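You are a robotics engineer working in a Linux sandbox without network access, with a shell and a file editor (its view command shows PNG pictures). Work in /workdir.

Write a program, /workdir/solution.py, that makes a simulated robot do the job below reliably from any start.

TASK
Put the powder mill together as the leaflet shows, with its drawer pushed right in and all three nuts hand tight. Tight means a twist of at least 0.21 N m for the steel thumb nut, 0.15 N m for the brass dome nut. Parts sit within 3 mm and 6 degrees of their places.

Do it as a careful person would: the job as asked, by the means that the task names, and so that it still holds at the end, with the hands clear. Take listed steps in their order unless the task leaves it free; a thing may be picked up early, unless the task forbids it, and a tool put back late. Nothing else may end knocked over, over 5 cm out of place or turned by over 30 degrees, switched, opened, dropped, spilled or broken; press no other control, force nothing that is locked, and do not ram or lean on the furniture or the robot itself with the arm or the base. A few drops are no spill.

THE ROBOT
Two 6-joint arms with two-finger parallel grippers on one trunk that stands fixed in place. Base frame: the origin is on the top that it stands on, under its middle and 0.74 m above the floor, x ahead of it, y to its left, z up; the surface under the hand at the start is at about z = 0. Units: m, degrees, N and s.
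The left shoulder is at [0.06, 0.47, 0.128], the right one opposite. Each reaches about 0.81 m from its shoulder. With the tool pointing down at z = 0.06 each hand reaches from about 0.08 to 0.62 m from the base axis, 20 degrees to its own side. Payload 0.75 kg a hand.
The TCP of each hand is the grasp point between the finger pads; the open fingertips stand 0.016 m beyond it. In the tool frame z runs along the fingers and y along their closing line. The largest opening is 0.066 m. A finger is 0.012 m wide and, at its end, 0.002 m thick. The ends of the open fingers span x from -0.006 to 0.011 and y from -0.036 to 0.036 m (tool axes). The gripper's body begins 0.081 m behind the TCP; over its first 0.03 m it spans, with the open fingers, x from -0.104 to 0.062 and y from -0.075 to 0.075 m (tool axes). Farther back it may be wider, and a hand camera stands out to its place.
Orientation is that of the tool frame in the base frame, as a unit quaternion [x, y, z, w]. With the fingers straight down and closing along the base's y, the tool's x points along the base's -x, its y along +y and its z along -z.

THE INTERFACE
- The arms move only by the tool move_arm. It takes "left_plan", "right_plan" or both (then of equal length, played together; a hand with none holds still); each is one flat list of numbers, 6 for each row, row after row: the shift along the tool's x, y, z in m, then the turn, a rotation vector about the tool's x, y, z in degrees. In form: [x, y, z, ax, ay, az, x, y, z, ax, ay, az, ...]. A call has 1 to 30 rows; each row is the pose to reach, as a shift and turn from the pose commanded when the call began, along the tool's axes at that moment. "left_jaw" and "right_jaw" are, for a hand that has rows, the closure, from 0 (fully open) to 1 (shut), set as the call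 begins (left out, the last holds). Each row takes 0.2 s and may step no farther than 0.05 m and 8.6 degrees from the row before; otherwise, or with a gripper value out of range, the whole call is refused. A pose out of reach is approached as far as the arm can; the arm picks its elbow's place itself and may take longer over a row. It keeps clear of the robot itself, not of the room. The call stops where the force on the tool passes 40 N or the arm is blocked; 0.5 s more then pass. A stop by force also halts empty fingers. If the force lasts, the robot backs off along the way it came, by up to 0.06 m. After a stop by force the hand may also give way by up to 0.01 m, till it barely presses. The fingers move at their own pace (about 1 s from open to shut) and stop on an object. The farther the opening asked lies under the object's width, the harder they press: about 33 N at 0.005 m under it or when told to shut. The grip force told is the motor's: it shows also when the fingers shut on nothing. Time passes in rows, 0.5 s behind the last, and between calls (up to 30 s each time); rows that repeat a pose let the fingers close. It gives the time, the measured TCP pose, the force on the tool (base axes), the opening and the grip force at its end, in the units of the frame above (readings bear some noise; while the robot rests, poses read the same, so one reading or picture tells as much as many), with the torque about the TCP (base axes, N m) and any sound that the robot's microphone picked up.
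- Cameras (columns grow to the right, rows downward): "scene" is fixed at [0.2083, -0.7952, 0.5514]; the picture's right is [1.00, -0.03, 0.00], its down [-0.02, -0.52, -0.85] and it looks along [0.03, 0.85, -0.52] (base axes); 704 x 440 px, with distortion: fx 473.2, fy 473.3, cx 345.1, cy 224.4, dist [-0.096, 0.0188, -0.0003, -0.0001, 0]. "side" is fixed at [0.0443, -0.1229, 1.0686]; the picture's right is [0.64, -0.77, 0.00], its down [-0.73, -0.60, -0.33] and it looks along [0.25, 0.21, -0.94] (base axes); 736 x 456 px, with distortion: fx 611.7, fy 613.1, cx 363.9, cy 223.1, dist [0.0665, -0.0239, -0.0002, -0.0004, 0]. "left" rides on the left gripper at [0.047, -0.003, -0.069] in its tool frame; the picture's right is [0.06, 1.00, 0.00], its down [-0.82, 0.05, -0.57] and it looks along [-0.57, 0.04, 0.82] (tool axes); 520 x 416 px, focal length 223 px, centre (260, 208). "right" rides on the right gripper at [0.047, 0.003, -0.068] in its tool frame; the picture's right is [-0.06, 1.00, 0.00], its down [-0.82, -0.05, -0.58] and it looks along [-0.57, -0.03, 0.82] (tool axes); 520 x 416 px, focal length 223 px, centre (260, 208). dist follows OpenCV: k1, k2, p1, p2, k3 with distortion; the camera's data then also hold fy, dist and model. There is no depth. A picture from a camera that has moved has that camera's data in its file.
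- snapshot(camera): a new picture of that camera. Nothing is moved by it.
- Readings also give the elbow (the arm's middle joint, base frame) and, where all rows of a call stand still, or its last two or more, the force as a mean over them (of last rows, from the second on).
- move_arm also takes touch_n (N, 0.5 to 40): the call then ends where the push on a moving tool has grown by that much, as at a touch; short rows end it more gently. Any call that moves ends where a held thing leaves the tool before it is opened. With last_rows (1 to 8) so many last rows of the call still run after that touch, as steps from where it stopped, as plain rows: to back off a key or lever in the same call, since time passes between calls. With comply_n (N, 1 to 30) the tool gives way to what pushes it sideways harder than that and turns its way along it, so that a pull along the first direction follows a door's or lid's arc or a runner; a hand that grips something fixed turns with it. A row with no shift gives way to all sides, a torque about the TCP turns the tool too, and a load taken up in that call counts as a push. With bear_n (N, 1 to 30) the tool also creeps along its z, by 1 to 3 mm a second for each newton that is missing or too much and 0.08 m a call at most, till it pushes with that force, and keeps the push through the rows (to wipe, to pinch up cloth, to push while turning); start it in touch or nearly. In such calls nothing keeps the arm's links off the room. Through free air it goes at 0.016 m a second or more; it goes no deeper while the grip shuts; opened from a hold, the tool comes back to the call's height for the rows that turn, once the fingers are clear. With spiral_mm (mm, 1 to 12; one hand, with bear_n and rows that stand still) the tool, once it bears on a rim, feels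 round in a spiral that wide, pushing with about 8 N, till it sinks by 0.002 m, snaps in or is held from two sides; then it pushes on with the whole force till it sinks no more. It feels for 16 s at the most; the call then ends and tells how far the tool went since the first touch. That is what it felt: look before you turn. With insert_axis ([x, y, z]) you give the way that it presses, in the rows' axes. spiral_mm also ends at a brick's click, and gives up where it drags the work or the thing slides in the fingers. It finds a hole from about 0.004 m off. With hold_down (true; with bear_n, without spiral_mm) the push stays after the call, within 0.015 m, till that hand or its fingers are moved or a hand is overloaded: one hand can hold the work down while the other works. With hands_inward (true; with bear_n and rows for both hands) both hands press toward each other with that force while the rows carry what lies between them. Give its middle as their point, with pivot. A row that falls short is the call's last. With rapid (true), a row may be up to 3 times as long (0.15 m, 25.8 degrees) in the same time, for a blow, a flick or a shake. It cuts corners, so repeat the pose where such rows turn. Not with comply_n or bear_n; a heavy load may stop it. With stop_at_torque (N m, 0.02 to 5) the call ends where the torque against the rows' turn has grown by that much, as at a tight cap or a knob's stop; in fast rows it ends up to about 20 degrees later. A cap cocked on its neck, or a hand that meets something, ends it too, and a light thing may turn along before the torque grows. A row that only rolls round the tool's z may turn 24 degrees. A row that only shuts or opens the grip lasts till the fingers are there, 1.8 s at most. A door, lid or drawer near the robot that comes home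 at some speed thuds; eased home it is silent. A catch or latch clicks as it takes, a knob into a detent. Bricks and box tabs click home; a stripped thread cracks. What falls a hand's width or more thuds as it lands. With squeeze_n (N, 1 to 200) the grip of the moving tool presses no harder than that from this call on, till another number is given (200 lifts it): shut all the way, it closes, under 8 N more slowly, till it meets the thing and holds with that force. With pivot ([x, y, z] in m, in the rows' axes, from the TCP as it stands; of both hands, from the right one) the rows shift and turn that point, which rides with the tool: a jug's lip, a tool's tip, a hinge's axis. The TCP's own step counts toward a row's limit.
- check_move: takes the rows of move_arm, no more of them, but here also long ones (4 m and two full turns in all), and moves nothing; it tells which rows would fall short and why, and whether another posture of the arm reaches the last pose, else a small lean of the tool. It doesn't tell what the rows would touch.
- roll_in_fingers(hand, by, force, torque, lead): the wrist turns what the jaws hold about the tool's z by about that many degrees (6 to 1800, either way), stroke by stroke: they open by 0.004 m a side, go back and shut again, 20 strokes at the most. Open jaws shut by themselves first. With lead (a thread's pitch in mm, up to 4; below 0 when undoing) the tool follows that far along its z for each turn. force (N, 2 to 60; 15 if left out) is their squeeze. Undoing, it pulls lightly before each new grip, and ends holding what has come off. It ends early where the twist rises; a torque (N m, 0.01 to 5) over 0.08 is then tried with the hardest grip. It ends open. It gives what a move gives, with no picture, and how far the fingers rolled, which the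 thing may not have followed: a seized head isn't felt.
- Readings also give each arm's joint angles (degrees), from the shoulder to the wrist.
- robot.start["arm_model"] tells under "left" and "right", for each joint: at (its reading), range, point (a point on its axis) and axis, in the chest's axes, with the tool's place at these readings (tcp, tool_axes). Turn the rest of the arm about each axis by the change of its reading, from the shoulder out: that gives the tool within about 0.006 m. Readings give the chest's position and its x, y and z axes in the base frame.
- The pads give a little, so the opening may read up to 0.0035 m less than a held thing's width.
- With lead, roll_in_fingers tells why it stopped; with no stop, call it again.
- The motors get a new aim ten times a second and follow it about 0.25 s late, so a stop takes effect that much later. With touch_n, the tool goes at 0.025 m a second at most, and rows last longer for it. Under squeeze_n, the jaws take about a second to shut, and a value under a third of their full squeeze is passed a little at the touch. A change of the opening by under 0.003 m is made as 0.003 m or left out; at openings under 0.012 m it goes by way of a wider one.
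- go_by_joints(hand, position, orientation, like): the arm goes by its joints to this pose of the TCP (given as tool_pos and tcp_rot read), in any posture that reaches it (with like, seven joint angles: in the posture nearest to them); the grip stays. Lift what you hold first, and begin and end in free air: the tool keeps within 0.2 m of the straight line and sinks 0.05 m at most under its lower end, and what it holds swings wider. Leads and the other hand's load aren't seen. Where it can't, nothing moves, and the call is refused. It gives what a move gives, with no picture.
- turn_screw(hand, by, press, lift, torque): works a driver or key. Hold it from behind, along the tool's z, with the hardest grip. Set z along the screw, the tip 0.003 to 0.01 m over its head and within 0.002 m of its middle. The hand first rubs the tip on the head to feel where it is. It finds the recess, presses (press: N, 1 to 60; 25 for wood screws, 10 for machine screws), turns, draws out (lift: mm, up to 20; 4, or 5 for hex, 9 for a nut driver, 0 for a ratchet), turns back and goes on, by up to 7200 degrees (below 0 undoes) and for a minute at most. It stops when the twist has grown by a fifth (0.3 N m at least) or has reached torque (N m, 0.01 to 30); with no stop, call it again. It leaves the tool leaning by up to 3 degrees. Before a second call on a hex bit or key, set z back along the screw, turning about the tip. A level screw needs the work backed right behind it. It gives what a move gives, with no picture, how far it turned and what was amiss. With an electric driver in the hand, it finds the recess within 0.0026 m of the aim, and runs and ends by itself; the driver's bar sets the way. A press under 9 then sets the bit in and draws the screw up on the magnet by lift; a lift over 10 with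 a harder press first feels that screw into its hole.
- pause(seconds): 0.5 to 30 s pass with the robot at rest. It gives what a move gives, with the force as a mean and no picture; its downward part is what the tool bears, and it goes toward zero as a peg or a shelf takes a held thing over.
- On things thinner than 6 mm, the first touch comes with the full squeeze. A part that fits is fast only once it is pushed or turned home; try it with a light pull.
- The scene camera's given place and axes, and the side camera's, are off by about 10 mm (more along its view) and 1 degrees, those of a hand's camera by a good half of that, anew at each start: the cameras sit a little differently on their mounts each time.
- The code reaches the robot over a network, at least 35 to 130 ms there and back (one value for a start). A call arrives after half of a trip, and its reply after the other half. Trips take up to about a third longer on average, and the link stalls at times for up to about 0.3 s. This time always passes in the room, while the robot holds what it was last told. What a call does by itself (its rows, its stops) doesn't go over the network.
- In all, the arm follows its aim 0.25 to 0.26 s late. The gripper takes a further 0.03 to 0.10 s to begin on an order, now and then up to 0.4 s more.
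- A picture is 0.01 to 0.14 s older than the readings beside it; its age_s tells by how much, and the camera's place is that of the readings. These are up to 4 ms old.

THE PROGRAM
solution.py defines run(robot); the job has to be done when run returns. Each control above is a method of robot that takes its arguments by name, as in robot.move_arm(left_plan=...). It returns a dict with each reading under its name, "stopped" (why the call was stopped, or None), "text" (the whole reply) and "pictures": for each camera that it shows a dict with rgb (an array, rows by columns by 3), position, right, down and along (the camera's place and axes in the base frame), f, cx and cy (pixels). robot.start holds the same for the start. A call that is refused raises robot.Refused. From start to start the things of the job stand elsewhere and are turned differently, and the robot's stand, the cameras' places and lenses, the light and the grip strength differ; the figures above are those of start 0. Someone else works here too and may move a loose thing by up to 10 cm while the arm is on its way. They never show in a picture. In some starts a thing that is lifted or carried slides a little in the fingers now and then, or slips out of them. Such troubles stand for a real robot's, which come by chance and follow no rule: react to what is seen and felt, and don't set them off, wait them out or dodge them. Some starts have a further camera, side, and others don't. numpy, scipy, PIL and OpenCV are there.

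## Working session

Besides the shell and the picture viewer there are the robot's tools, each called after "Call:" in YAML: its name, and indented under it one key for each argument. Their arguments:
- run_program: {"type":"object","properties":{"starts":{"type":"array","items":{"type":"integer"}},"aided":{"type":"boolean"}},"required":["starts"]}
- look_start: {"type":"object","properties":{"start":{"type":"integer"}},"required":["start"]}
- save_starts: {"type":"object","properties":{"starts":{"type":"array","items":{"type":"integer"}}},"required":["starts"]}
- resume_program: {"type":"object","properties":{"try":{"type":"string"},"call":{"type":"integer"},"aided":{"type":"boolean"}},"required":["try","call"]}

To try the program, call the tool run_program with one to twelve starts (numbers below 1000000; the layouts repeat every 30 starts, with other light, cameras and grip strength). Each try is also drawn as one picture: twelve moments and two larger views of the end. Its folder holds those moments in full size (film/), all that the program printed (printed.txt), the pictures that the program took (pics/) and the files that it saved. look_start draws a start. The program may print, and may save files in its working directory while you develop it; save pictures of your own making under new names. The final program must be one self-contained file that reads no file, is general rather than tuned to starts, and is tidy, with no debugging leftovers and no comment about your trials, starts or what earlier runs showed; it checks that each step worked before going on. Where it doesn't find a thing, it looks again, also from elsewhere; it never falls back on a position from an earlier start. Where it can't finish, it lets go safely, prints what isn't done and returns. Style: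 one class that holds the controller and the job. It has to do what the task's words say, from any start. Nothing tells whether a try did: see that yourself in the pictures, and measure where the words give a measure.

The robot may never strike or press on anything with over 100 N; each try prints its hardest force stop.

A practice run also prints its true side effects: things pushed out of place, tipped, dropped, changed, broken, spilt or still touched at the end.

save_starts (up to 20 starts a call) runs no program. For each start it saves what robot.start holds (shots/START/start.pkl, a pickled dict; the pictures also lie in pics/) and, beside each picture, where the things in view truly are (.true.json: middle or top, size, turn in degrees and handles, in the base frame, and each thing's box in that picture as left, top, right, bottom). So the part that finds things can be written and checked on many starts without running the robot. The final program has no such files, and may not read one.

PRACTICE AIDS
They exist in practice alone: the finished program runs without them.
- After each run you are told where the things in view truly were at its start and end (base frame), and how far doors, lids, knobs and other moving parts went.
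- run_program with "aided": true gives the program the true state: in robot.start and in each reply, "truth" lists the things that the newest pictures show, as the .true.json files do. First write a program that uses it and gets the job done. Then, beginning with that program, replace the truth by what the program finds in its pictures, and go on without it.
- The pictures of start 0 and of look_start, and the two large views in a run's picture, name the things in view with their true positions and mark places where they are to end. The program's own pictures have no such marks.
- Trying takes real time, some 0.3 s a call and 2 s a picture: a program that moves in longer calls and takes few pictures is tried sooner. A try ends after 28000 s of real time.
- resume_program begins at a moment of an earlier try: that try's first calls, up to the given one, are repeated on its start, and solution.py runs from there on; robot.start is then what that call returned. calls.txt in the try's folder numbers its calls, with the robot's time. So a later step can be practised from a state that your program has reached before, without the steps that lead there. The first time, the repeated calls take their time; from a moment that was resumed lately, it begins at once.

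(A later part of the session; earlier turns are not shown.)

```bash
cd /workdir; cat src/40_state.py src/60_plan.py
```

```text
# ---------------------------------------------------------------------------- the job

ARM_DOUBT = block_diag(spread(1.5, 1.5, 2, 0.3, 0.3, 0.3), np.diag([1.5, 1.5, 1.5, 2.5, 2, 1.5]) ** 2)
SLACK_DOUBT = np.diag([0.1, 0.12, 0.12, 0.2, 0.2, 0.2]) ** 2
MOUNT_DOUBT = spread(4.5, 4.5, 9, 0.5, 0.5, 0.5)
FIT_DOUBT = spread(0.15, 0.15, 0.2, 0.1, 0.1, 0.1)
FIXED = np.zeros((6, 6))
VIEWS = ((0.27, 0.1, 90, 0), (0.37, 0.2, 90, 0), (0.32, 0.3, 0, 8), (0.24, 0.22, -35, 0),
         (0.16, 0.2, 0, 0), (0.28, 0.45, 80, 0))


class MillAssembly:
    """The controller and the job."""

    def __init__(self, robot):
        self.robot = robot
        self.random = np.random.default_rng(0)
        self.state = np.zeros(0)
        self.cov = np.zeros((0, 0))
        self.things = {}
        self.mishaps = 0
        self.clutter = np.zeros(MAP_SIZE, np.float32)
        self.arms = [Record(name=name, side=side, parent=None, anchor=None, load=None,
                            slot=self.new_slot(block_diag(ARM_DOUBT, SLACK_DOUBT)),
                            lag=JOINT_LAG, watcher=None)
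                     for name, side in SIDES.items()]
        self.read(robot.start)
        for arm in self.arms:
            arm.aim = arm.fitted_at = arm.joints
            mount = (inverse(arm_links(arm.side, arm.joints)[2])
                     @ camera_pose(robot.start['pictures'][arm.name]))
            arm.camera = Record(parent=arm, anchor=mount, slot=self.new_slot(MOUNT_DOUBT))
        self.add_thing('trunk', 'trunk', np.eye(4))

    # ------------------------------------------------------------------ what is where

    def new_slot(self, covariance):
        start = len(self.state)
        self.state = np.r_[self.state, np.zeros(len(covariance))]
        self.cov = block_diag(self.cov, covariance)
        return np.arange(start, len(self.state))

    def add_thing(self, name, kind, pose, doubt=FIXED):
        thing = self.things.get(name) or Record(name=name, kind=kind, shape=SHAPES[kind],
                                                slot=self.new_slot(FIXED))
        self.things[name] = thing
        self.attach(thing, None, pose, doubt)
        return thing

    def attach(self, thing, parent, pose, doubt=FIXED):
        """Forgets where a thing was: it is now at this pose, and moves with that parent."""
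        thing.parent = parent
        thing.anchor = pose if parent is None else inverse(self.pose(parent)) @ pose
        self.state[thing.slot] = 0
        self.cov[thing.slot, :] = self.cov[:, thing.slot] = 0
        self.cov[np.ix_(thing.slot, thing.slot)] = doubt

    def tool(self, arm, joints, state=None):
        """Where the TCP truly is at these joint readings."""
        base, offset, slack = (self.state if state is None else state)[arm.slot].reshape(3, 6)
        foot = shoulder(arm.side)
        return (shift(*foot) @ twist(base) @ shift(*-foot)
                @ arm_links(arm.side, joints + offset + slack)[2])

    def joints_for(self, arm, tool):
        """The joint readings at which the TCP truly is at this pose."""
        base, offset, slack = self.state[arm.slot].reshape(3, 6)
        foot = shoulder(arm.side)
        return arm_joints(arm.side, shift(*foot) @ inverse(twist(base)) @ shift(*-foot) @ tool) - offset - slack

    def pose(self, item, picture=None, state=None):
        """The pose of a hand, a camera or a thing, now or when a picture was taken."""
        state = self.state if state is None else state
        if item.anchor is None:
            return self.tool(item, picture.joints[item.name] if picture else item.joints, state)
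        local = item.anchor @ twist(state[item.slot])
        return local if item.parent is None else self.pose(item.parent, picture, state) @ local

    def in_view(self, thing, picture, state):
        """A thing's pose in the camera, and how its twist changes with the state."""
        def seen(values):
            return (inverse(self.pose(picture.arm.camera, picture, values))
                    @ self.pose(thing, picture, values))

        pose, slopes = seen(state), np.zeros((6, len(state)))
        back, chains = inverse(pose), [set(), set()]
        for chain, item in zip(chains, (thing, picture.arm.camera)):
            while item is not None:
                chain.update(item.slot)
                item = item.parent
        for k in chains[0] ^ chains[1]:
            nudged = state.copy()
            nudged[k] += 1e-5
            change = (back @ seen(nudged)) / 1e-5
            slopes[:, k] = *change[:3, 3], *np.degrees([change[2, 1], change[0, 2], change[1, 0]])
        return pose, slopes

    def scene(self, picture, without):
        """The shapes and poses, in the camera's frame, of all things but one."""
        to_camera = inverse(self.pose(picture.arm.camera, picture))
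        return [(thing.shape, to_camera @ self.pose(thing, picture))
                for thing in self.things.values() if thing is not without]

    def fit(self, thing, picture, moved):
        """Lays the edges of a thing, which may have moved by a covariance, on a picture.

        Returns the state that this suggests, and how well the edges then agree.
        """
        others, state, cov = self.scene(picture, thing), self.state, self.cov.copy()
        cov[np.ix_(thing.slot, thing.slot)] += moved
        pose, slopes = self.in_view(thing, picture, state)
        points, normals = visible_edges(picture, thing.shape, pose, others)
        if len(points) < 12:
            return Record(agreement=-1)
        guess = pose @ twist(search_pose(picture, pose, slopes @ cov @ slopes.T + FIT_DOUBT,
                                         points, normals, self.random))
        for reach in (3, 2.5, 2, 1.5):
            points, normals = visible_edges(picture, thing.shape, guess, others)
            if len(points) < 12:
                return Record(agreement=-1)
            information, pull = edge_evidence(picture, guess, points, normals, reach)
            pose, slopes = self.in_view(thing, picture, state)
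            miss = untwist(inverse(guess) @ pose) + slopes @ (self.state - state)
            link = cov @ slopes.T
            doubt = slopes @ link + FIT_DOUBT
            blend = inverse(np.eye(6) + information @ doubt)
            push = blend @ (pull - information @ miss)
            state = self.state + link @ push
            guess = guess @ twist(miss + doubt @ push)
        agreement = edge_agreement(picture, picture.field, guess, np.zeros((1, 6)), points, normals)[0]
        surprise = np.sqrt(push @ doubt @ push)
        cov -= link @ blend @ information @ link.T
        return Record(state=state, cov=(cov + cov.T) / 2, agreement=agreement * (surprise < 6))

    def find(self, thing, picture, least=0.3, moved=FIXED, scales=(1,)):
        """Corrects the state by a thing's edges in a picture. Returns whether they were found.

        Each wider scale of how the thing has moved is believed only if it fits clearly better.
        """
        best = None
        for rank, scale in enumerate(scales):
            fit = self.fit(thing, picture, scale ** 2 * moved)
            if fit.agreement - 0.1 * rank > least:
                best, least = fit, fit.agreement - 0.1 * rank
            if least > 0.65:
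                break
        if best:
            self.state, self.cov = best.state, best.cov
        return best is not None

    def snapshot(self, arm):
        return self.robot.snapshot(camera=arm.name)['pictures'][arm.name]

    def as_picture(self, arm, shot):
        picture = develop(shot)
        picture.arm, picture.width = arm, arm.width
        picture.joints = {each.name: each.joints for each in self.arms}
        picture.joints[arm.name] = arm_joints(arm.side, camera_pose(shot) @ inverse(arm.camera.anchor))
        return picture

    def mask_hands(self, picture):
        """Blanks in a picture the fingers beside its camera, and the other hand."""
        camera = picture.arm.camera
        to_camera = inverse(camera.anchor @ twist(self.state[camera.slot]))
        for side in (1, -1):
            root = finger_hull(picture.width, side, (54, 72))
            for hull in (np.vstack([finger_hull(picture.width, side, (0, 72)), [-0.04, side * picture.width / 2, -0.09]]),
                         np.vstack([root, root + [0, 0.1 * side, 0], [-0.04, 0.15 * side, -0.09]])):
                pixels = project(picture, apply(to_camera, hull)).round().astype(np.int32)
                cv2.fillConvexPoly(picture.free, cv2.convexHull(pixels), 0)
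        other = self.other(picture.arm)
        to_camera = inverse(self.pose(camera, picture)) @ self.pose(other, picture)
        for hull in [*(finger_hull(other.width, side, (0, 95)) for side in (1, -1)), GRIPPER_BODY]:
            blank(picture.free, picture, apply(to_camera, hull))
        picture.free = cv2.erode(picture.free, np.ones((5, 5), np.uint8))

    def calibrate_mount(self, picture):
        """Finds the camera's place on the gripper from the fingers in its picture."""
        arm = picture.arm
        fingers = Record(name='fingers', shape=finger_edges(picture.width), parent=arm,
                         anchor=np.eye(4), slot=self.new_slot(FIXED))
        return any(self.find(fingers, picture, 0.6) for _ in range(3))

    def age_slack(self, picture):
        """What was learnt of the slack in the joints fades as the arm moves on."""
        arm = picture.arm
        kept = np.exp(-np.abs(picture.joints[arm.name] - arm.fitted_at).sum() / 80 - 0.02)
        arm.fitted_at, slot = picture.joints[arm.name], arm.slot[12:]
        self.state[slot] *= kept
        self.cov[slot, :] *= kept
        self.cov[:, slot] *= kept
        self.cov[np.ix_(slot, slot)] += (1 - kept ** 2) * SLACK_DOUBT

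    def look(self, arm):
        """A new picture from a hand's camera, already used to locate that hand by the mill."""
        picture = self.as_picture(arm, self.snapshot(arm))
        self.mask_hands(picture)
        self.age_slack(picture)
        if 'mill' in self.things:
            self.find(self.things['mill'], picture)
        picture.camera = self.pose(arm.camera, picture)
        return picture

    # ------------------------------------------------------------------ planning

    def other(self, arm):
        return self.arms[arm is self.arms[0]]

    def relief(self, without=None, hand=None):
        """The height map of all that stands on the bench, and of a hand above it."""
        clouds = [apply(self.pose(thing), thing.shape.skin) for thing in self.things.values()
                  if thing is not without and not any(arm.load is thing for arm in self.arms)]
        if hand:
            clouds.append(apply(self.pose(hand), gripper_points(hand.width)))
        points, relief = np.vstack(clouds), self.clutter.copy()
        np.maximum.at(relief, cells(points), points[:, 2].astype(np.float32))
        return relief

    def held(self, arm):
        """The pose of the load in the tool's frame."""
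        return arm.load.anchor @ twist(self.state[arm.load.slot])

    def stations(self, arm, joints):
        """Joint waypoints above and around a pose, drawn toward the shoulder where need be."""
        moves = [shift(z=z) for z in (0.02, 0.05, 0.09, 0.14, 0.2, 0.27)]
        moves += [turn('z', angle) @ shift(x=x, z=z) @ turn('z', -angle)
                  for angle in range(0, 360, 45) for x, z in ((0.05, 0.005), (0.11, 0.02), (0.08, 0.1))]
        for move in moves:
            tool = move @ arm_links(arm.side, joints)[2]
            for _ in range(30):
                if arm_joints(arm.side, tool)[2] > 26:
                    break
                tool[:2, 3] += 0.015 * (shoulder(arm.side) - tool[:3, 3])[:2]
            station = arm_joints(arm.side, tool)
            if in_range(station) and body_room(arm.side, station) > 0.015:
                yield station

    def route(self, arm, goal, width):
        """The shortest joint path to a goal that keeps the hand and its load off everything."""
        reliefs = grown(self.relief(hand=self.other(arm)))
        points = np.vstack([gripper_points(width), finger_points(arm.width)])
        if arm.load:
            points = np.vstack([points, apply(self.held(arm), arm.load.shape.skin[::7])])
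        ends = [self.tool(arm, joints) for joints in (arm.joints, goal)]

        def free(joints, widest):
            tool = self.tool(arm, joints)
            margin = min(widest, *(0.3 * gap(tool, end) for end in ends))
            if margin < 1.5 * MARGINS[0]:
                return True
            moved = apply(tool, points)
            relief = reliefs[np.searchsorted(MARGINS, margin, side='right') - 1]
            return np.all(moved[:, 2] - margin > relief[cells(moved)])

        stations = [*self.stations(arm, arm.joints), *self.stations(arm, goal)]
        for widest in MARGINS[:0:-1]:
            nodes = np.array([arm.joints, goal, *(joints for joints in stations if free(joints, widest))])
            tools = [self.tool(arm, joints) for joints in nodes]
            length = np.array([[gap(a, b) for a in tools] for b in tools]) + 0.03
            length += MM * np.abs(nodes[:, None] - nodes).max(2)
            checked = set()
            for _ in range(250):
                before = dijkstra(length, indices=0, return_predecessors=True)[1]
                if before[1] < 0:
                    break
                path = [1]
                while path[0] != 0:
                    path.insert(0, before[path[0]])
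                for a, b in set(zip(path, path[1:])) - checked:
                    steps = np.linspace(nodes[a], nodes[b], int(length[a, b] / 0.012) + 2)
                    if not all(free(joints, widest) for joints in self.random.permutation(steps)):
                        length[a, b] = length[b, a] = 0
                        break
                    checked.add((a, b))
                else:
                    return np.repeat(nodes[path[1:]], 2, axis=0)[:-1]
        raise Mishap(f'the {arm.name} arm has no free way')

    def travel(self, arm, tool, width=None, alone=True):
        """Takes the tool to a pose over whatever is in the way; the other arm makes room."""
        if alone and abs(self.other(arm).joints[0]) > 8:
            self.park(self.other(arm))
        self.drive(arm, self.route(arm, self.joints_for(arm, tool), width or arm.width), width)

    def park(self, arm):
        rest = arm_joints(arm.side, shift(0.3, arm.side * SHOULDER[1], 0.28) @ DOWN)
        self.drive(arm, self.route(arm, rest, arm.width))

    def effort(self, arm, tool, lift, reliefs, points):
        """How awkward it is to come down by lift to this pose; infinite where it can't be done."""
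        low, high = self.joints_for(arm, tool), self.joints_for(arm, shift(z=lift) @ tool)
        if not (in_range(low) and in_range(high)) or np.abs(high - low).max() > 60:
            return np.inf
        room = clearance(reliefs, apply(tool, points))
        cramped = max(0, 0.025 - body_room(arm.side, low)) if room else np.inf
        if cramped > 0.04:
            return np.inf
        glance = 180 - tilt(tool @ arm.camera.anchor)
        return (0.016 / room + 300 * cramped + max(0, 50 - high[2]) / 20 + max(0, glance - 45) / 15
                + max(0, 25 - abs(low[4])) / 10 + abs(low[3]) / 100 + abs(low[5]) / 400)

    def grips(self, holds):
        """All the ways to hold a part by these pinches; after mishaps, chance has a say in their cost."""
        return [Record(arm=arm, hold=hold, grasp=grasp_pose(hold, flip, lean),
                       cost=hold.cost + abs(lean) / 20 + self.random.uniform(0, max(0, self.mishaps - 1)))
                for arm in self.arms for hold in holds for flip in hold.flips for lean in hold.leans]

    def easiest(self, grip, poses, lift, reliefs, opening):
        """The least effort of a grip at any of these poses of the part, and which pose that is."""
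        points = gripper_points(opening(grip.hold))
        return min((self.effort(grip.arm, pose @ grip.grasp, lift, reliefs, points), k)
                   for k, pose in enumerate(poses))

    def rate_grips(self, part, seats, lift, holds):
        """The grips, each with its effort of taking the part and of coming down on the best seat."""
        reliefs, grips = grown(self.relief(without=part)), self.grips(holds)
        turns = HANDLING[part.kind].turns
        lying = [self.pose(part) @ turn('z', angle) for angle in turns]
        for grip in grips:
            grip.take, which = self.easiest(grip, lying, 0.04, reliefs, gape)
            grip.turn = turns[which]
            grip.put, grip.seat = self.easiest(grip, seats, lift, reliefs, ajar) if seats else (0, None)
            grip.put += 2 * grip.hold.cost
        return grips

    def free_spots(self, part, origin):
        """Poses at which a part would stand well apart from everything, the nearest first."""
        relief = self.relief(without=part)
        relief[cells(apply(self.pose(self.things['mill']), DOORWAY))] = 1
        taken, turns = cv2.dilate(relief, disc(0.035)) > 0, HANDLING[part.kind].turns
        spots = [shift(x, y) @ turn('z', angle)
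                 for x in np.arange(0.14, 0.47, 0.04) for y in np.arange(-0.44, 0.45, 0.04)
                 for angle in range(0, 360 // len(turns), 30)]
        return sorted((spot for spot in spots if not taken[cells(apply(spot, part.shape.skin[::5]))].any()),
                      key=lambda spot: np.linalg.norm(spot[:3, 3] - origin))

    def plan_relay(self, part, grips, onward=True):
        """The best grip and spot for moving a part on the bench, with the effort of going on."""
        def best_few(effort):
            usable = sorted((grip for grip in grips if effort(grip) < np.inf), key=effort)
            return [grip for arm in self.arms for grip in [grip for grip in usable if grip.arm is arm][:4]]

        def least(few, effort, poses, opening):
            options = [(effort(grip), *self.easiest(grip, poses, 0.04, reliefs, opening), grip) for grip in few]
            return min(((own + there, k, grip) for own, there, k, grip in options),
                       key=lambda option: option[0], default=(np.inf, 0, None))

        def taking(grip):
            return grip.cost + grip.take

        def putting(grip):
            return grip.cost + grip.put

        reliefs, origin = grown(self.relief(without=part)), self.pose(part)[:3, 3]
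        takers, putters, best = best_few(taking), best_few(putting), Record(cost=np.inf)
        if not (takers and putters):
            return best
        floor = min(map(taking, takers)) + 0.8 + onward * (min(map(putting, putters)) + 0.8)
        turns = HANDLING[part.kind].turns
        for spot in self.free_spots(part, origin):
            way = 5 * np.linalg.norm(spot[:3, 3] - origin)
            if floor + way > best.cost:
                break
            poses = [spot @ turn('z', angle) for angle in turns[::1 + len(turns) // 20]]
            cost, which, grip = least(takers, taking, poses, ajar)
            if onward and cost < best.cost:
                cost += least(putters, putting, poses, gape)[0]
            if cost + way < best.cost:
                best = Record(cost=cost + way, grip=grip, spot=poses[which])
        return best
```

```bash
cd /workdir; cat src/65_survey.py src/70_handle.py
```

```text
    # ------------------------------------------------------------------ looking over the bench

    def tour(self):
        """Pictures of the whole bench by both hands, each time from somewhat different places."""
        nudge = shift(*self.random.uniform(-0.02, 0.02, 2)), turn('z', self.random.uniform(-10, 10))
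        pictures = []
        for arm in sorted(self.arms, key=lambda arm: -abs(arm.joints[0])):
            for x, y, inward, lean in VIEWS:
                self.travel(arm, nudge[0] @ shift(x, arm.side * y, 0.28) @ nudge[1]
                            @ turn('z', -arm.side * inward) @ turn('y', -lean) @ DOWN, OPENING)
                pictures.append(self.look(arm))
        return pictures

    def cover(self, pictures, things):
        """Blanks things in pictures, so that a search doesn't mistake them for something else."""
        for picture, thing in itertools.product(pictures, things):
            pose = inverse(picture.camera) @ self.pose(thing)
            for solid in thing.shape.solids:
                blank(picture.free, picture, apply(pose, np.vstack(solid.skin)[::7]))

    def locate(self, names, pictures):
        """Gives each of these things the place that suits it best. Returns those not seen."""
        kinds, places = [kind_of(name) for name in names], []
        for kind in dict.fromkeys(kinds):
            for score, pose in candidates(kind, kinds.count(kind) + 3, pictures, self.random):
                near = [place for place in places if np.linalg.norm(place.at - pose[:2, 3]) < 0.018]
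                if not near:
                    places.append(Record(at=pose[:2, 3], scores={}, poses={}))
                place = near[0] if near else places[-1]
                if score > place.scores.get(kind, 0):
                    place.scores[kind], place.poses[kind] = score, pose
        table = np.array([[place.scores.get(kind, 0) for place in places] for kind in kinds])
        missing = list(names)
        for row, column in zip(*linear_sum_assignment(table, maximize=True)):
            if table[row, column] > 0.08:
                self.add_thing(names[row], kinds[row], places[column].poses[kinds[row]])
                missing.remove(names[row])
        return missing

    def calibrate(self, pictures):
        """Finds the mill, and from it the errors of both arms."""
        state, cov = self.state.copy(), self.cov.copy()
        for pose, _ in best_matches(*match_map('mill', pictures), 3, 0.02):
            mill = self.add_thing('mill', 'mill', pose, spread(15, 15, 0, 0, 0, 4))
            fitted = []
            for picture in pictures:
                self.age_slack(picture)
                fitted += [picture.arm.name] if self.find(mill, picture, 0.4) else []
            if all(fitted.count(name) >= 3 for name in SIDES):
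                break
            self.state, self.cov = state.copy(), cov.copy()
            del self.things['mill']
        else:
            raise Mishap('not seen: the mill')
        for picture in pictures:
            self.age_slack(picture)
            self.find(mill, picture)
            picture.camera = self.pose(picture.arm.camera, picture)

    def spindle_stand(self):
        """The pose of the spindle in its stand."""
        x, y, _ = self.pose(self.things['stand'])[:3, 3]
        return shift(x, y, 7.5 * MM) @ turn('z', heading(self.pose(self.things['mill'])) + 90)

    def survey(self):
        """Finds the mill, the leaflets, the parts and whatever else stands on the bench."""
        pictures = self.tour()
        if 'mill' not in self.things:
            self.calibrate(pictures)
        for number, (score, pose) in enumerate(candidates('leaflet', 4, pictures, self.random)):
            if score > 0.28:
                self.add_thing(f'leaflet {number}', 'leaflet', pose)
        self.cover(pictures, [thing for thing in self.things.values() if thing.kind in ('trunk', 'mill', 'leaflet')])
        missing = self.locate(['stand', *LOOSE_PARTS], pictures)
        if missing:
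            raise Mishap('not seen: ' + ', '.join(missing))
        self.add_thing('spindle', 'spindle', self.spindle_stand())
        self.cover(pictures, self.things.values())
        self.clutter = clutter_map(pictures, cv2.dilate(self.relief(), disc(0.025)) > 0)

    def search(self):
        """Looks over the bench again for the parts that aren't in the mill yet."""
        names = [part.name for part in self.loose_parts()] if 'spindle' in self.things else []
        if names:
            pictures = self.tour()
            self.cover(pictures, [thing for name, thing in self.things.items() if name not in names])
            self.locate(names, pictures)

    # ------------------------------------------------------------------ taking and putting

    def see(self, arm, part, moved, least=0.45):
        """Whether a new picture shows the part about where it is thought to be."""
        return self.find(part, self.look(arm), least, moved, (1, 3))

    def take(self, part, grip):
        """Comes down round a part, correcting by pictures, and shuts the fingers on it."""
        def over(lift):
            return shift(z=lift) @ self.pose(part) @ grip.grasp

        arm, hold = grip.arm, grip.hold
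        yaws = 3 * (len(HANDLING[part.kind].turns) < 3)
        self.attach(part, None, self.pose(part) @ turn('z', grip.turn))
        tips = apply(grip.grasp, np.array([0, 0, FINGERTIP]))[2]
        above = min(part.shape.skin[:, 2].max() - tips, 0.022) + 6 * MM
        self.travel(arm, over(above + 0.022), gape(hold))
        for lift, doubt in ((above, spread(3, 3, 0, 0, 0, yaws)), (0, spread(0.6, 0.6, 0, 0, 0, yaws / 5))):
            if not self.see(arm, part, doubt):
                raise Mishap(f'the {part.name} is not where it was')
            self.settle(arm, over(lift), 1.2 * MM, stride=0.012 if lift else 0.006)
        lying = self.pose(part)
        self.set_jaws(arm, 0)
        if not max(0.3 * MM, hold.width - 5 * MM) < arm.width < hold.width + 2 * MM:
            raise Mishap(f'the fingers missed the {part.name}')
        tool = self.pose(arm)
        across = apply(inverse(tool) @ lying, hold.point)[1]
        self.attach(part, arm, tool @ shift(y=-across) @ inverse(tool) @ lying,
                    spread(0.8, 0.8, 0.8, 1.5, 1.5, yaws / 2))
        arm.load, arm.grip, arm.hold, arm.watcher = part, arm.width, hold, None

    def carry(self, arm, pose):
        """The pose of the tool that brings its load to this pose."""
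        return pose @ inverse(self.held(arm))

    def offset(self, part, seat):
        """The twist from a seat to where the part is."""
        return untwist(inverse(seat) @ self.pose(part))

    def check_load(self, arm):
        """Finds the load between the fingers, where it may have slid or swung."""
        slid = spread_of(inverse(PAD) @ self.held(arm), spread(0.7, 0.1, 0.7, 0.4, 2, 0.4))
        if arm.watcher and self.find(arm.load, self.look(arm.watcher), 0.4, slid, (0.5, 2, 7)):
            self.find(arm.load, self.look(arm), 0.4)
        else:
            self.find(arm.load, self.look(arm), 0.3, slid, (0.5, 2, 7))

    def post_watcher(self, arm):
        """Brings the other hand's camera to where it sees the load swing, if it can get there."""
        watcher, reliefs = self.other(arm), grown(self.relief(hand=arm))
        posts = [shift(*self.pose(arm.load)[:2, 3]) @ turn('z', watcher.side * angle) @ LOOKOUT
                 for angle in range(50, 170, 10)]
        costs = [self.effort(watcher, post, 0, reliefs, gripper_points(OPENING))
                 - 4 * abs(post[:3, 2] @ self.pose(arm)[:3, 1]) for post in posts]
        if min(costs) < np.inf:
            self.travel(watcher, posts[np.argmin(costs)], OPENING, alone=False)
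            arm.watcher = watcher

    def lift(self, arm):
        """Raises the load off the bench, or clear of what it is threaded on in the mill."""
        part, rise = arm.load, 0.03
        off = self.offset(part, self.seat(part.name))
        if np.linalg.norm(off[:2]) < 0.02:
            rise = HANDLING[part.kind].entries[0] + 0.012 - off[2]
        if rise > 0:
            self.slide(arm, shift(z=rise) @ self.pose(arm))
        if part.kind != 'spindle':
            self.check_load(arm)

    def bring(self, arm, seat, entries):
        """Takes the load over a seat and lines it up anew above each entry."""
        self.travel(arm, self.carry(arm, shift(z=entries[0] + 0.012) @ seat()))
        arm.watcher = None
        if arm.load.kind == 'spindle':
            self.post_watcher(arm)
        self.check_load(arm)
        for entry in entries:
            self.line_up(arm, lambda: shift(z=entry + 4 * MM) @ seat())

    def line_up(self, arm, place):
        """Holds the load at a place until a picture no longer shows it to be off."""
        for _ in range(3):
            self.settle(arm, self.carry(arm, place()), 0.7 * MM, self.held(arm)[:3, 3])
            self.check_load(arm)
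            off = self.offset(arm.load, place())
            if np.linalg.norm(off[:2]) < 1.3 * MM and np.linalg.norm(off[3:]) < 3:
                break

    def press(self, arm, seat, way=-UP, push=5 * MM):
        """Moves the load one way to a pose and by push beyond, or until something stops it.

        Returns how far short of the pose it is.
        """
        left = goal = way @ (seat - self.pose(arm.load))[:3, 3]
        while goal > -push and left - goal < max(push, 5.5 * MM):
            goal = max(goal - 4 * MM, -push)
            tool = self.carry(arm, shift(*-goal * way) @ seat)
            if way[2] < -0.9:
                self.creep(arm, tool, self.held(arm)[:3, 3], free=False)
            else:
                self.slide(arm, tool, 2.5 * MM, free=False)
            left = way @ (seat - self.pose(arm.load))[:3, 3]
        return left

    def lower(self, arm, seat, tries=NUDGES, near=2.5 * MM):
        """Lowers the load on to its seat; where it catches, backs off and tries a little aside."""
        left = None
        for aside in tries:
            if left is not None:
                self.slide(arm, shift(z=4 * MM) @ self.pose(arm), free=False)
                self.check_load(arm)
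                self.line_up(arm, lambda: seat() @ aside @ shift(z=left + 4 * MM))
            left = self.press(arm, seat() @ aside)
            self.check_load(arm)
            left = min(left, self.offset(arm.load, seat())[2])
            if left < near:
                return
        raise Mishap(f'the {arm.load.name} does not go down')

    def let_go(self, arm):
        part, arm.load = arm.load, None
        self.attach(part, None, self.pose(part))
        return part

    def release(self, arm, rise=0.035):
        self.let_go(arm)
        self.set_jaws(arm, ajar(arm.hold))
        self.slide(arm, shift(z=rise) @ self.pose(arm))

    def set_down(self, arm, spot):
        """Puts the load on a free spot of the bench."""
        part = arm.load
        self.bring(arm, lambda: spot, [0.013])
        self.lower(arm, lambda: spot, near=8 * MM)
        self.release(arm)
        self.attach(part, None, spot)

    def move_on_bench(self, part, relay):
        self.take(part, relay.grip)
        self.lift(relay.grip.arm)
        self.set_down(relay.grip.arm, relay.spot)

    def set_aside(self, part):
        """Moves a part to a free spot, if it can be taken. Returns whether it could."""
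        relay = self.plan_relay(part, self.rate_grips(part, [], 0, HANDLING[part.kind].pinches), onward=False)
        if relay.cost < np.inf:
            self.move_on_bench(part, relay)
        return relay.cost < np.inf

    def loose_parts(self):
        return [self.things[name] for name in LOOSE_PARTS if self.things[name].parent is None]

    def fetch(self, part, seats):
        """Takes a part with a grip that suits one of the seats, moving things first if need be."""
        way = HANDLING[part.kind]
        for _ in range(4):
            grips = self.rate_grips(part, seats, way.entries[0] + 0.012, way.pinches)
            grip = min(grips, key=lambda grip: grip.cost + grip.take + grip.put)
            cost = grip.cost + grip.take + grip.put
            relay = self.plan_relay(part, grips) if cost > 7 and part.name in LOOSE_PARTS else None
            if relay and relay.cost + 1.5 < cost:
                self.move_on_bench(part, relay)
            elif cost < np.inf:
                self.take(part, grip)
                self.lift(grip.arm)
                return grip
            else:
                near = [other for other in self.loose_parts() if other is not part
                        and np.linalg.norm(self.offset(other, self.pose(part))[:3]) < 0.13]
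                if not any(self.set_aside(other) for other in self.random.permutation(near)):
                    break
        raise Mishap(f'there is no way to take the {part.name}')
```

```bash
cd /workdir; cat src/80_job.py; cat dev/harness.py dev/t12.py dev/build.py
```

```text
    # ------------------------------------------------------------------ the steps

    def seat(self, name):
        """Where a part belongs in the mill."""
        side = {'thumb nut 1': 1, 'thumb nut 2': -1}.get(name, 0)
        return (self.pose(self.things['mill']) @ shift(0, side * POST * MM, HANDLING[kind_of(name)].level)
                @ turn('z', 90 if name == 'bridge bar' else 0))

    def confirm(self, arm, part, seat):
        """Checks by a picture that a part lies on its seat; from then on it belongs to the mill."""
        mill, yaws = self.things['mill'], 2 * (len(HANDLING[part.kind].turns) < 3)
        for _ in range(3):
            self.attach(part, mill, seat())
            seen = self.see(arm, part, spread(0.8, 0.8, 1, 1, 1, yaws), 0.3)
            off = self.offset(part, seat())
            if seen and np.linalg.norm(off[:3]) < 3 * MM and np.linalg.norm(off[3:]) < 6:
                return self.attach(part, mill, seat() @ turn('z', off[5]))
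            self.slide(arm, shift(z=0.015) @ self.pose(arm) @ turn('z', 15 * np.sign(arm.side * arm.joints[5])))
        self.attach(part, mill if seen else None, self.pose(part))
        raise Mishap(f'the {part.name} is not on its seat')

    def put_in(self, name):
        """Takes a part and lowers it on to its seat, or on to the start of its thread."""
        def seat(angle):
            return self.seat(name) @ shift(z=way.thread) @ turn('z', angle)

        part, way = self.things[name], HANDLING[kind_of(name)]
        angles, tries = way.turns, NUDGES
        if name == 'crank':
            flats = heading(inverse(self.seat(name)) @ self.pose(self.things['spindle']))
            angles, tries = flats + np.array(HEX_TURNS), TWISTS
        grip = self.fetch(part, [seat(angle) for angle in angles])
        place = functools.partial(seat, angles[grip.seat])
        self.bring(grip.arm, place, way.entries - way.thread)
        self.lower(grip.arm, place, tries)
        self.release(grip.arm)
        self.confirm(grip.arm.watcher or grip.arm, part, place)

    def clear_doorway(self):
        """Moves aside the parts that stand where the drawer has to pass."""
        for part in self.loose_parts():
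            points = apply(inverse(self.pose(self.things['mill'])) @ self.pose(part), part.shape.skin)
            inside = (points > DOORWAY.min(0)) & (points < DOORWAY.max(0))
            if part.kind != 'drawer' and inside[:, :2].all(1).any() and not self.set_aside(part):
                raise Mishap(f'the {part.name} is in the way of the drawer')

    def start_drawer(self):
        """Slides the drawer, nose down on the mill's foot, a little way into its opening."""
        def seat(x, sunk=0, dip=5):
            return self.seat('drawer') @ shift(x, 0, -sunk) @ DRAWER_NOSE @ turn('y', dip) @ inverse(DRAWER_NOSE)

        drawer, inward = self.things['drawer'], self.seat('drawer')[:3, 0]
        self.clear_doorway()
        arm = self.fetch(drawer, [seat(DRAWER_STARTED, dip=0)]).arm
        self.bring(arm, lambda: seat(DRAWER_OUT), [0])
        for sunk in (1.5 * MM, 3 * MM, 0, 4.5 * MM):
            self.press(arm, seat(DRAWER_OUT), push=sunk)
            if self.press(arm, seat(DRAWER_ENTERED, sunk), inward, 0) < 5 * MM:
                self.slide(arm, self.carry(arm, seat(DRAWER_ENTERED, dip=1)), 3 * MM, free=False)
                self.press(arm, seat(DRAWER_STARTED, dip=1), inward, 0)
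            self.check_load(arm)
            reached = self.offset(drawer, self.seat('drawer'))
            if reached[0] > DRAWER_ENTERED:
                self.release(arm)
                return self.attach(drawer, self.things['mill'], self.seat('drawer') @ twist(reached * [1, 1, 0, 0, 0, 1]))
            self.slide(arm, shift(*inward * (DRAWER_OUT - reached[0])) @ self.pose(arm), 3 * MM, free=False)
            self.line_up(arm, lambda: seat(DRAWER_OUT, -4 * MM))
        raise Mishap('the drawer catches at the opening')

    def shut_drawer(self):
        """Takes the drawer by its knob and guides it right in."""
        def home():
            return self.seat('drawer') @ shift(x=DRAWER_HOME)

        drawer = self.things['drawer']
        grip = min(self.rate_grips(drawer, [home() @ shift(x=-6 * MM)], 0.04, [KNOB]),
                   key=lambda grip: grip.cost + grip.take + grip.put)
        if grip.take + grip.put == np.inf:
            raise Mishap("the drawer's knob is out of reach")
        self.take(drawer, grip)
        self.check_load(grip.arm)
        for push in (7 * MM, 14 * MM):
            left = self.press(grip.arm, home(), home()[:3, 0], push)
            if left < 2.5 * MM:
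                break
        self.release(grip.arm)
        self.confirm(grip.arm, drawer, home)

    # ------------------------------------------------------------------ the nuts

    def over_nut(self, arm, name, height, wound=-STROKE):
        """The tool's pose for turning a nut that stands this far over its seat."""
        centre = apply(self.seat(name), np.array([0, 0, height + NUTS[kind_of(name)].pads]))
        x, y, _ = centre - shoulder(arm.side)
        for lean in np.arange(0, 12, 0.5):
            joints = self.joints_for(arm, shift(*centre) @ turn('z', np.degrees(np.arctan2(y, x)))
                                     @ turn('y', -lean) @ DOWN @ shift(z=-PAD[2, 3]))
            if joints[2] > 27:
                break
        return self.tool(arm, np.r_[joints[:5], -arm.side * wound]) @ shift(x=-1.5 * MM)

    def wound(self, arm):
        """How far the hand is turned clockwise from the middle of its range."""
        return -arm.side * arm.joints[5]

    def grip_nut(self, arm, name, height, wound=-STROKE):
        hold = HANDLING[kind_of(name)].pinches[0]
        self.roll(arm, wound - self.wound(arm))
        self.look(arm)
        self.settle(arm, self.over_nut(arm, name, height, wound), point=PAD[:3, 3], stride=0.006)
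        self.set_jaws(arm, 0)
        if abs(arm.width + 1.5 * MM - hold.width) > 3.5 * MM:
            raise Mishap(f'the fingers missed the {name}')

    def twist_felt(self, arm, reply):
        """The torque against a clockwise turn of the hand."""
        return -np.dot(reply[arm.name + '_moment'], self.pose(arm)[:3, 2])

    def draw_up(self, arm, nut, idle):
        """Turns a snug nut on in small steps, to the twist aimed at or until the fingers slip.

        idle is the twist that reads when the nut turns freely. Returns the twist that it bore.
        """
        twists, width, place = [0, 0], arm.width, self.pose(arm)[:3, 3]
        while self.wound(arm) < STROKE and np.mean(twists[-2:]) < nut.aim and len(twists) < 14:
            twists.append(self.twist_felt(arm, self.roll(arm, nut.step, step=3, rest=3)) - idle)
            if abs(arm.width - width) > 1 * MM or np.linalg.norm(self.pose(arm)[:3, 3] - place) > 2.5 * MM:
                break
        return np.mean(np.sort(twists)[-2:])

    def reach_nut(self, name, height):
        """Brings the nearer hand, ajar, above a nut. Returns its arm."""
        arm = min(self.arms, key=lambda arm: np.linalg.norm(self.seat(name)[:3, 3] - shoulder(arm.side)))
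        self.travel(arm, shift(z=0.025) @ self.over_nut(arm, name, height), ajar(HANDLING[kind_of(name)].pinches[0]))
        return arm

    def crank_direction(self, arm):
        """Finds which way the crank points, in the mill's frame."""
        def agreement(angle):
            pose = inverse(picture.camera) @ self.seat('crank') @ turn('z', angle)
            points, normals = visible_edges(picture, crank.shape, pose, others)
            along = sample(picture.coarse, project(picture, apply(pose, points))[None])[0] if len(points) else 0
            return np.sum(along * doubled(normals)) / (len(points) + 40)

        crank = self.things['crank']
        for _ in range(3):
            picture = self.look(arm)
            others = self.scene(picture, crank)
            angle = max(range(0, 360, 3), key=agreement)
            self.attach(crank, self.things['mill'], self.seat('crank') @ turn('z', angle))
            if self.find(crank, picture, 0.45, spread(0.5, 0.5, 0.7, 1, 1.5, 2)):
                return heading(inverse(self.seat('crank')) @ self.pose(crank))
            self.roll(arm, -70 if self.wound(arm) > 0 else 70)
        raise Mishap('the crank is not seen')

    def block_crank(self, arm):
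        """Holds the shut fingers in the crank's way, so that the spindle can't turn along."""
        crank = heading(self.pose(self.things['crank']))
        angle = next(angle for angle in arm.side * np.array([95, 115, 75]) if abs(wrapped(angle - crank)) > 19.9)
        stop = shift(*self.pose(self.things['mill'])[:2, 3]) @ turn('z', angle) @ CRANK_STOP
        self.travel(arm, stop @ shift(z=-0.1), 0, alone=False)
        self.look(arm)
        self.settle(arm, stop, 2 * MM)

    def tighten(self, name):
        """Screws a nut down stroke by stroke, until it has borne the twist in two grips running."""
        part, nut, hold = self.things[name], NUTS[kind_of(name)], HANDLING[kind_of(name)].pinches[0]
        height, idle, borne = self.offset(part, self.seat(name))[2], [], [0]
        arm = self.reach_nut(name, height)
        if name == 'dome nut':
            self.crank_direction(arm)
            self.block_crank(self.other(arm))
        while min(borne[-2:]) < nut.enough:
            if len(borne) > 16:
                raise Mishap(f'the {name} does not get tight')
            self.grip_nut(arm, name, height)
            start = self.wound(arm)
            reply = self.roll(arm, STROKE - start, step=16, stop_at_torque=0.1)
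            height = max(0, height - nut.pitch * (self.wound(arm) - start) / 360)
            self.attach(part, self.things['mill'], self.seat(name) @ shift(z=height))
            if not reply['stopped']:
                idle.append(self.twist_felt(arm, reply))
            borne.append(self.draw_up(arm, nut, np.median(idle or [0.05])) if reply['stopped'] else 0)
            self.set_jaws(arm, ajar(hold))
        if name == 'dome nut':
            self.slide(self.other(arm), self.pose(self.other(arm)) @ shift(z=-0.1))
        self.slide(arm, shift(z=0.03) @ self.pose(arm))
        self.confirm(arm, part, lambda: self.seat(name))

    def point_crank(self):
        """Turns the crank, by the tight dome nut, to the direction that the leaflet shows."""
        arm = self.reach_nut('dome nut', 0)
        for _ in range(4):
            way = (self.crank_direction(arm) - CRANK_POINTS + 40) % 360 - 40
            if abs(way) < 2.5:
                return
            self.grip_nut(arm, 'dome nut', 0, -way / 2)
            self.roll(arm, way, step=11)
            self.set_jaws(arm, ajar(HANDLING['dome nut'].pinches[0]))
            self.slide(arm, shift(z=0.025) @ self.pose(arm))
        raise Mishap('the crank does not point the right way')

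    # ------------------------------------------------------------------ the whole job

    def prepare(self):
        """Finds where each camera sits on its gripper."""
        for arm in self.arms:
            self.regain_aim(arm)
            if not self.calibrate_mount(self.as_picture(arm, self.snapshot(arm))):
                raise Mishap(f'the {arm.name} fingers are not seen')

    def free_hands(self):
        """Puts down what the hands hold and draws them back."""
        for arm in self.arms:
            self.regain_aim(arm)
            if arm.load:
                self.lift(arm)
                self.set_down(arm, self.spot_for_load(arm))
            elif self.pose(arm)[2, 3] < 0.26:
                self.set_jaws(arm, min(OPENING, arm.width + 9 * MM))
                self.slide(arm, self.pose(arm) @ shift(z=-0.05))

    def spot_for_load(self, arm):
        """The free spot on which a hand most easily puts down what it holds."""
        part, reliefs = arm.load, grown(self.relief())
        grip = Record(arm=arm, hold=arm.hold, grasp=inverse(self.held(arm)))
        if part.kind == 'spindle':
            spots = [self.spindle_stand() @ turn('z', angle) for angle in HEX_TURNS]
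        else:
            spots = [spot @ turn('z', angle) for spot in self.free_spots(part, np.zeros(3))
                     for angle in HANDLING[part.kind].turns[::3]]
        effort, which = self.easiest(grip, shift(z=5 * MM) @ spots, 0.04, reliefs, ajar)
        if effort == np.inf:
            raise Mishap(f'there is no room to put down the {part.name}')
        return spots[which]

    def steps(self):
        def put(name):
            return f'put in the {name}', lambda: self.put_in(name)

        def tighten(name):
            return f'tighten the {name}', lambda: self.tighten(name)

        return [('find the cameras', self.prepare), ('look over the bench', self.survey),
                ('start the drawer', self.start_drawer), ('push the drawer in', self.shut_drawer),
                put('ring burr'), put('spindle'), put('hopper'), put('bridge bar'),
                put('thumb nut 1'), put('thumb nut 2'), tighten('thumb nut 1'), tighten('thumb nut 2'),
                put('collar'), put('crank'), put('dome nut'), tighten('dome nut'),
                ('turn the crank to its place', self.point_crank),
                ('clear the hands', lambda: [self.park(arm) for arm in self.arms])]

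    def attempt(self, title, step):
        """Does a step; after a mishap, frees the hands, looks round and tries again."""
        self.mishaps = 0
        while self.mishaps < 6:
            try:
                if self.mishaps:
                    self.free_hands()
                    self.search()
                step()
                return True
            except (Mishap, self.robot.Refused) as mishap:
                print(f'{title}: {mishap}')
                self.mishaps += 1
        return False

    def run(self):
        steps = self.steps()
        while steps and self.attempt(*steps[0]):
            del steps[0]
        if steps:
            self.attempt('let go', self.free_hands)
            print('Not done: ' + '; '.join(title for title, _ in steps))
        else:
            print('The mill is put together.')


def run(robot):
    MillAssembly(robot).run()
import pickle, os, time, traceback
from PIL import Image
np.set_printoptions(linewidth=200,suppress=True,precision=2)
U=np.array([1000,1000,1000,1,1,1.])
RESUME=None; VERBOSE=1; OVERLAY=True; MAXCALLS=1100; UNTIL=99; import sys
class Spy:
    def __init__(s,robot,n=0): s.r=robot; s.n=n; s.start=robot.start; s.Refused=robot.Refused; s.truth=robot.start.get('truth'); s.last=robot.start; s.wall={}; s.seen={}
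    def __getattr__(s,k):
        f=getattr(s.r,k)
        def call(**a):
            s.n+=1
            if s.n>MAXCALLS: raise SystemExit('too many calls')
            t0=time.time(); rep=f(**a); w=s.wall.setdefault(k,[0,0]); w[0]+=1; w[1]+=time.time()-t0
            if rep.get('truth'): s.truth=rep['truth']
            if 't' in rep: s.last=rep
            extra={x:v for x,v in rep.items() if not x.startswith(('left_','right_','chest','stopped in','stops so far')) and x not in('text','pictures','truth','t','taken') and 'allow a turn' not in x and v is not None}
            if extra: print(f'  #{s.n} {k}',str(extra)[:200])
            return rep
        return call
NAMES={'powder drawer':'drawer','ring burr':'ring burr','burr spindle':'spindle','brass hopper':'hopper','green bridge bar':'bridge bar','cream spacer collar':'collar','red crank':'crank','steel thumb nut':'thumb nut','brass dome nut':'dome nut'}
def truepose(t):
    k=NAMES[t['name']]; x,y=t['centre'][:2]; z=t['foot_top_z'][0]; yaw=t['yaw']
    if k=='drawer': return shift(x,y,z)@turn('z',yaw+90)@shift(x=.0087)
    if k=='crank': return shift(x,y,z)@turn('z',yaw)@shift(x=-.0367)
    return shift(x,y,z)@turn('z',yaw)
class Dev(MillAssembly):
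    def __init__(s,robot):
        if RESUME:
            d=pickle.load(open(RESUME,'rb')); n=d.pop('n'); s.__dict__.update(d); s.robot=Spy(robot,n)
            for t in s.things.values():
                if t.kind in SHAPES: t.shape=SHAPES[t.kind]
        else: super().__init__(Spy(robot))
        s.pic=None
    def checkpoint(s,tag):
        d={k:v for k,v in s.__dict__.items() if k not in('robot','pic')}; d['n']=s.robot.n
        sh={n:t.shape for n,t in s.things.items()}
        for t in s.things.values():
            if t.kind in SHAPES: t.shape=None
        pickle.dump(d,open(f'ck_{tag}.pkl','wb'))
        for n,t in s.things.items(): t.shape=sh[n]
        print(f'== checkpoint {tag} call {s.robot.n} t={s.robot.last["t"]}',flush=True)
    def fit(s,thing,picture,moved):
        r=super().fit(thing,picture,moved); s.fits.append(r.agreement); return r
    fits=[]
    def find(s,thing,picture,*a,**k):
        p0=inverse(s.pose(picture.arm.camera,picture))@s.pose(thing,picture); s.fits=[]
        r=super().find(thing,picture,*a,**k)
        d=untwist(inverse(p0)@inverse(s.pose(picture.arm.camera,picture))@s.pose(thing,picture))*U
        if max(s.fits)>-1 and (thing.name!='mill' or not r or np.abs(d).max()>2):
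            print(f'  #{getattr(picture,"n",s.robot.n)} fit {thing.name} {r} a={np.round(s.fits,2)} d={np.round(d,1)}')
        return r
    def look(s,arm):
        s.flush(); s.pic=super().look(arm); s.pic.n=s.robot.n; return s.pic
    def send(s,*a,**k):
        s.flush(); return super().send(*a,**k)
    def flush(s):
        p,s.pic=s.pic,None
        if p is None or not OVERLAY: return
        C=inverse(s.pose(p.arm.camera,p)); sc=[(t.shape,C@s.pose(t,p)) for t in s.things.values()]
        os.makedirs('ov',exist_ok=True)
        E=[project(p,apply(M,visible_edges(p,sh,M,sc[:k]+sc[k+1:])[0])) for k,(sh,M) in enumerate(sc)]
        pickle.dump(dict(rgb=p.rgb,free=np.packbits(p.free),focal=p.focal,edges=np.vstack([np.empty((0,2))]+E),poses={n:(t.kind,M) for (n,t),(_,M) in zip(s.things.items(),sc)},cam=inverse(C),tool=s.pose(p.arm,p),joints=p.joints[p.arm.name],arm=p.arm.name,width=p.width,truth=s.robot.truth),open(f'ov/{p.n:04d}.pkl','wb'))
    def report(s):
        for a in s.arms: print(a.name,'base',s.state[a.slot[:6]]*U,'off',s.state[a.slot[6:12]],'eye',s.state[a.camera.slot]*U,'lag',a.lag)
    def truth(s,kind):
        for t in s.robot.truth or []:
            if NAMES.get(t["name"])==kind and (kind!="thumb nut" or t["centre"][2]>.012):
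                m=inverse(s.pose(s.things['mill'])) if 'mill' in s.things else np.eye(4)
                print('  truth',kind,'mill frame',np.round(apply(m,np.array(t['centre']))*1000,1),'z',t['foot_top_z'],'yaw',round(t['yaw']-heading(inverse(m)),1),'tilt',t['tilt'])
def guarded(d,f):
    out=sys.stdout; sys.stdout=open('log.txt','w',buffering=1); t0=time.time(); c0=time.process_time()
    try: f(d)
    except (Exception,SystemExit): traceback.print_exc(file=sys.stdout); print('!! crashed',traceback.format_exc().splitlines()[-1])
    d.flush(); print('!! calls',d.robot.n,'steps',getattr(d,'done',0),f'wall {time.time()-t0:.0f} cpu {time.process_time()-c0:.0f}',{k:(v[0],round(v[1])) for k,v in d.robot.wall.items()})
    sys.stdout.close(); sys.stdout=out
    print(*[l[3:130] for l in open('log.txt').read().splitlines() if l.startswith('!!')][-7:],sep='\n')
TRUE={v:k for k,v in NAMES.items()}
class Full(Dev):
    done=0
    def steps(s): return [(t,s.logged(t,f)) for t,f in super().steps()[s.done:UNTIL]]
    def logged(s,t,f):
        def g():
            try: f()
            except (Mishap,s.robot.Refused) as m: print(f'!! #{s.robot.n} {t}: {m}'); raise
        return g
    def tr(s,name):
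        """true pose of a part in the true mill frame"""
        T=[truepose(t) if abs(t['tilt'])<60 else None for t in s.robot.truth or [] if t['name']==TRUE.get(kind_of(name))]
        if not hasattr(s,'M'):
            for t in s.robot.truth or []:
                if t['name']=='burr spindle' and t['foot_top_z'][0]<.01: s.M=shift(*t['centre'][:2])@turn('z',t['yaw']+90)@shift(-.04,-.275)
        if not T or not hasattr(s,'M') or name not in s.things: return '-'
        e=inverse(s.pose(s.things['mill']))@s.pose(s.things[name]); L=[t for t in s.robot.truth if t['name']==TRUE[kind_of(name)]]
        t=min(L,key=lambda t:np.linalg.norm((inverse(s.M)@truepose(t))[:3,3]-e[:3,3])); P=inverse(s.M)@truepose(t)
        return f'true {np.round(P[:3,3]*1000,1)} y{heading(P):.0f} t{t["tilt"]} est {np.round(e[:3,3]*1000,1)} y{heading(e):.0f} t{tilt(e):.1f}'
    def attempt(s,title,step):
        print('=====',title,'#',s.robot.n,flush=True); r=super().attempt(title,step)
        if r and title!='let go':
            s.done+=1; s.flush(); s.checkpoint(f'{s.done:02d}')
        return r
    def look(s,arm):
        p=super().look(arm); s.tr('spindle'); return p
    def take(s,part,g):
        print(f' take {part.name} {g.arm.name} pinch {g.hold.point*1000} cost {g.cost:.1f}+{g.take:.1f}+{g.put:.1f}'); super().take(part,g); print('  taken w',g.arm.width,s.tr(part.name))
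    def check_load(s,arm,*a):
        try: super().check_load(arm,*a)
        finally:
            if arm.load: print('     load',s.tr(arm.load.name),'w',arm.width)
    def press(s,arm,*a,**k):
        r=super().press(arm,*a,**k); print(f'  press left {r*1000:.1f} F',s.robot.last[arm.name+'_force'],'off',np.round(s.offset(arm.load,a[0])*U,1)); return r
    def confirm(s,arm,part,seat):
        try: super().confirm(arm,part,seat)
        finally: print('  CONFIRM',part.name,s.tr(part.name))
    def twist_felt(s,arm,reply):
        r=super().twist_felt(arm,reply); print(f'    twist {r:.2f} wound {s.wound(arm):.0f} w {arm.width} tcp',np.round(apply(inverse(s.pose(s.things["mill"])),s.pose(arm)[:3,3])*1000,1)); return r
    def draw_up(s,arm,nut,idle):
        r=super().draw_up(arm,nut,idle); print(f'  DRAWN {r:.2f} idle {idle:.2f}'); return r
    def grip_nut(s,arm,name,*a):
        super().grip_nut(arm,name,*a); print('   regrip w',arm.width,s.tr(name))
    def locate(s,names,pics):
        r=super().locate(names,pics); print(' located',*[f'{n}{np.round(s.pose(s.things[n])[:2,3]*1000)}' for n in names if n not in r],'missing',r); return r
    def settle(s,arm,goal,*a,**k):
        n=s.robot.n; super().settle(arm,goal,*a,**k); p=a[1] if len(a)>1 else k.get('point',np.zeros(3))
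        print(f'    settle {s.robot.n-n} err',np.round((apply(s.pose(arm),p)-apply(goal,p))*1000,1),'rot %.1f elbow %.0f'%(np.linalg.norm(untwist(inverse(goal)@s.pose(arm))[3:]),arm.joints[2]))
    def crank_direction(s,arm):
        r=super().crank_direction(arm); print(f'  CRANK {r:.1f}',s.tr('crank')); return r
    lags=[]
    def drive(s,arm,path,width=None,free=True):
        j0=arm.joints; super().drive(arm,path,width,free); s.lags.append(dict(n=s.robot.n,arm=arm.name,j0=j0,goal=path[-1],prev=path[-2] if len(path)>1 else j0,aim=arm.aim,j1=arm.joints,free=free,load=arm.load and arm.load.name,lag=arm.lag))
    def checkpoint(s,tag):
        super().checkpoint(tag); pickle.dump(s.lags,open('lags.pkl','wb'))
    def let_go(s,arm):
        print('  let go',arm.load.name,'w',arm.width); return super().let_go(arm)
def run(robot): guarded(Full(robot),Full.run)
import glob,sys
src=''.join(open(f).read() for f in sorted(glob.glob('/workdir/src/[1-9]*.py')))
if len(sys.argv)>1 and sys.argv[1]!='final':
    src+='\n'+open('/workdir/dev/harness.py').read()+'\n'+open('/workdir/dev/'+sys.argv[1]+'.py').read()
    for a in sys.argv[2:]: src+='\n'+a+'\n'
compile(src,'solution.py','exec'); open('/workdir/solution.py','w').write(src); print(len(src.splitlines()),'lines')
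```

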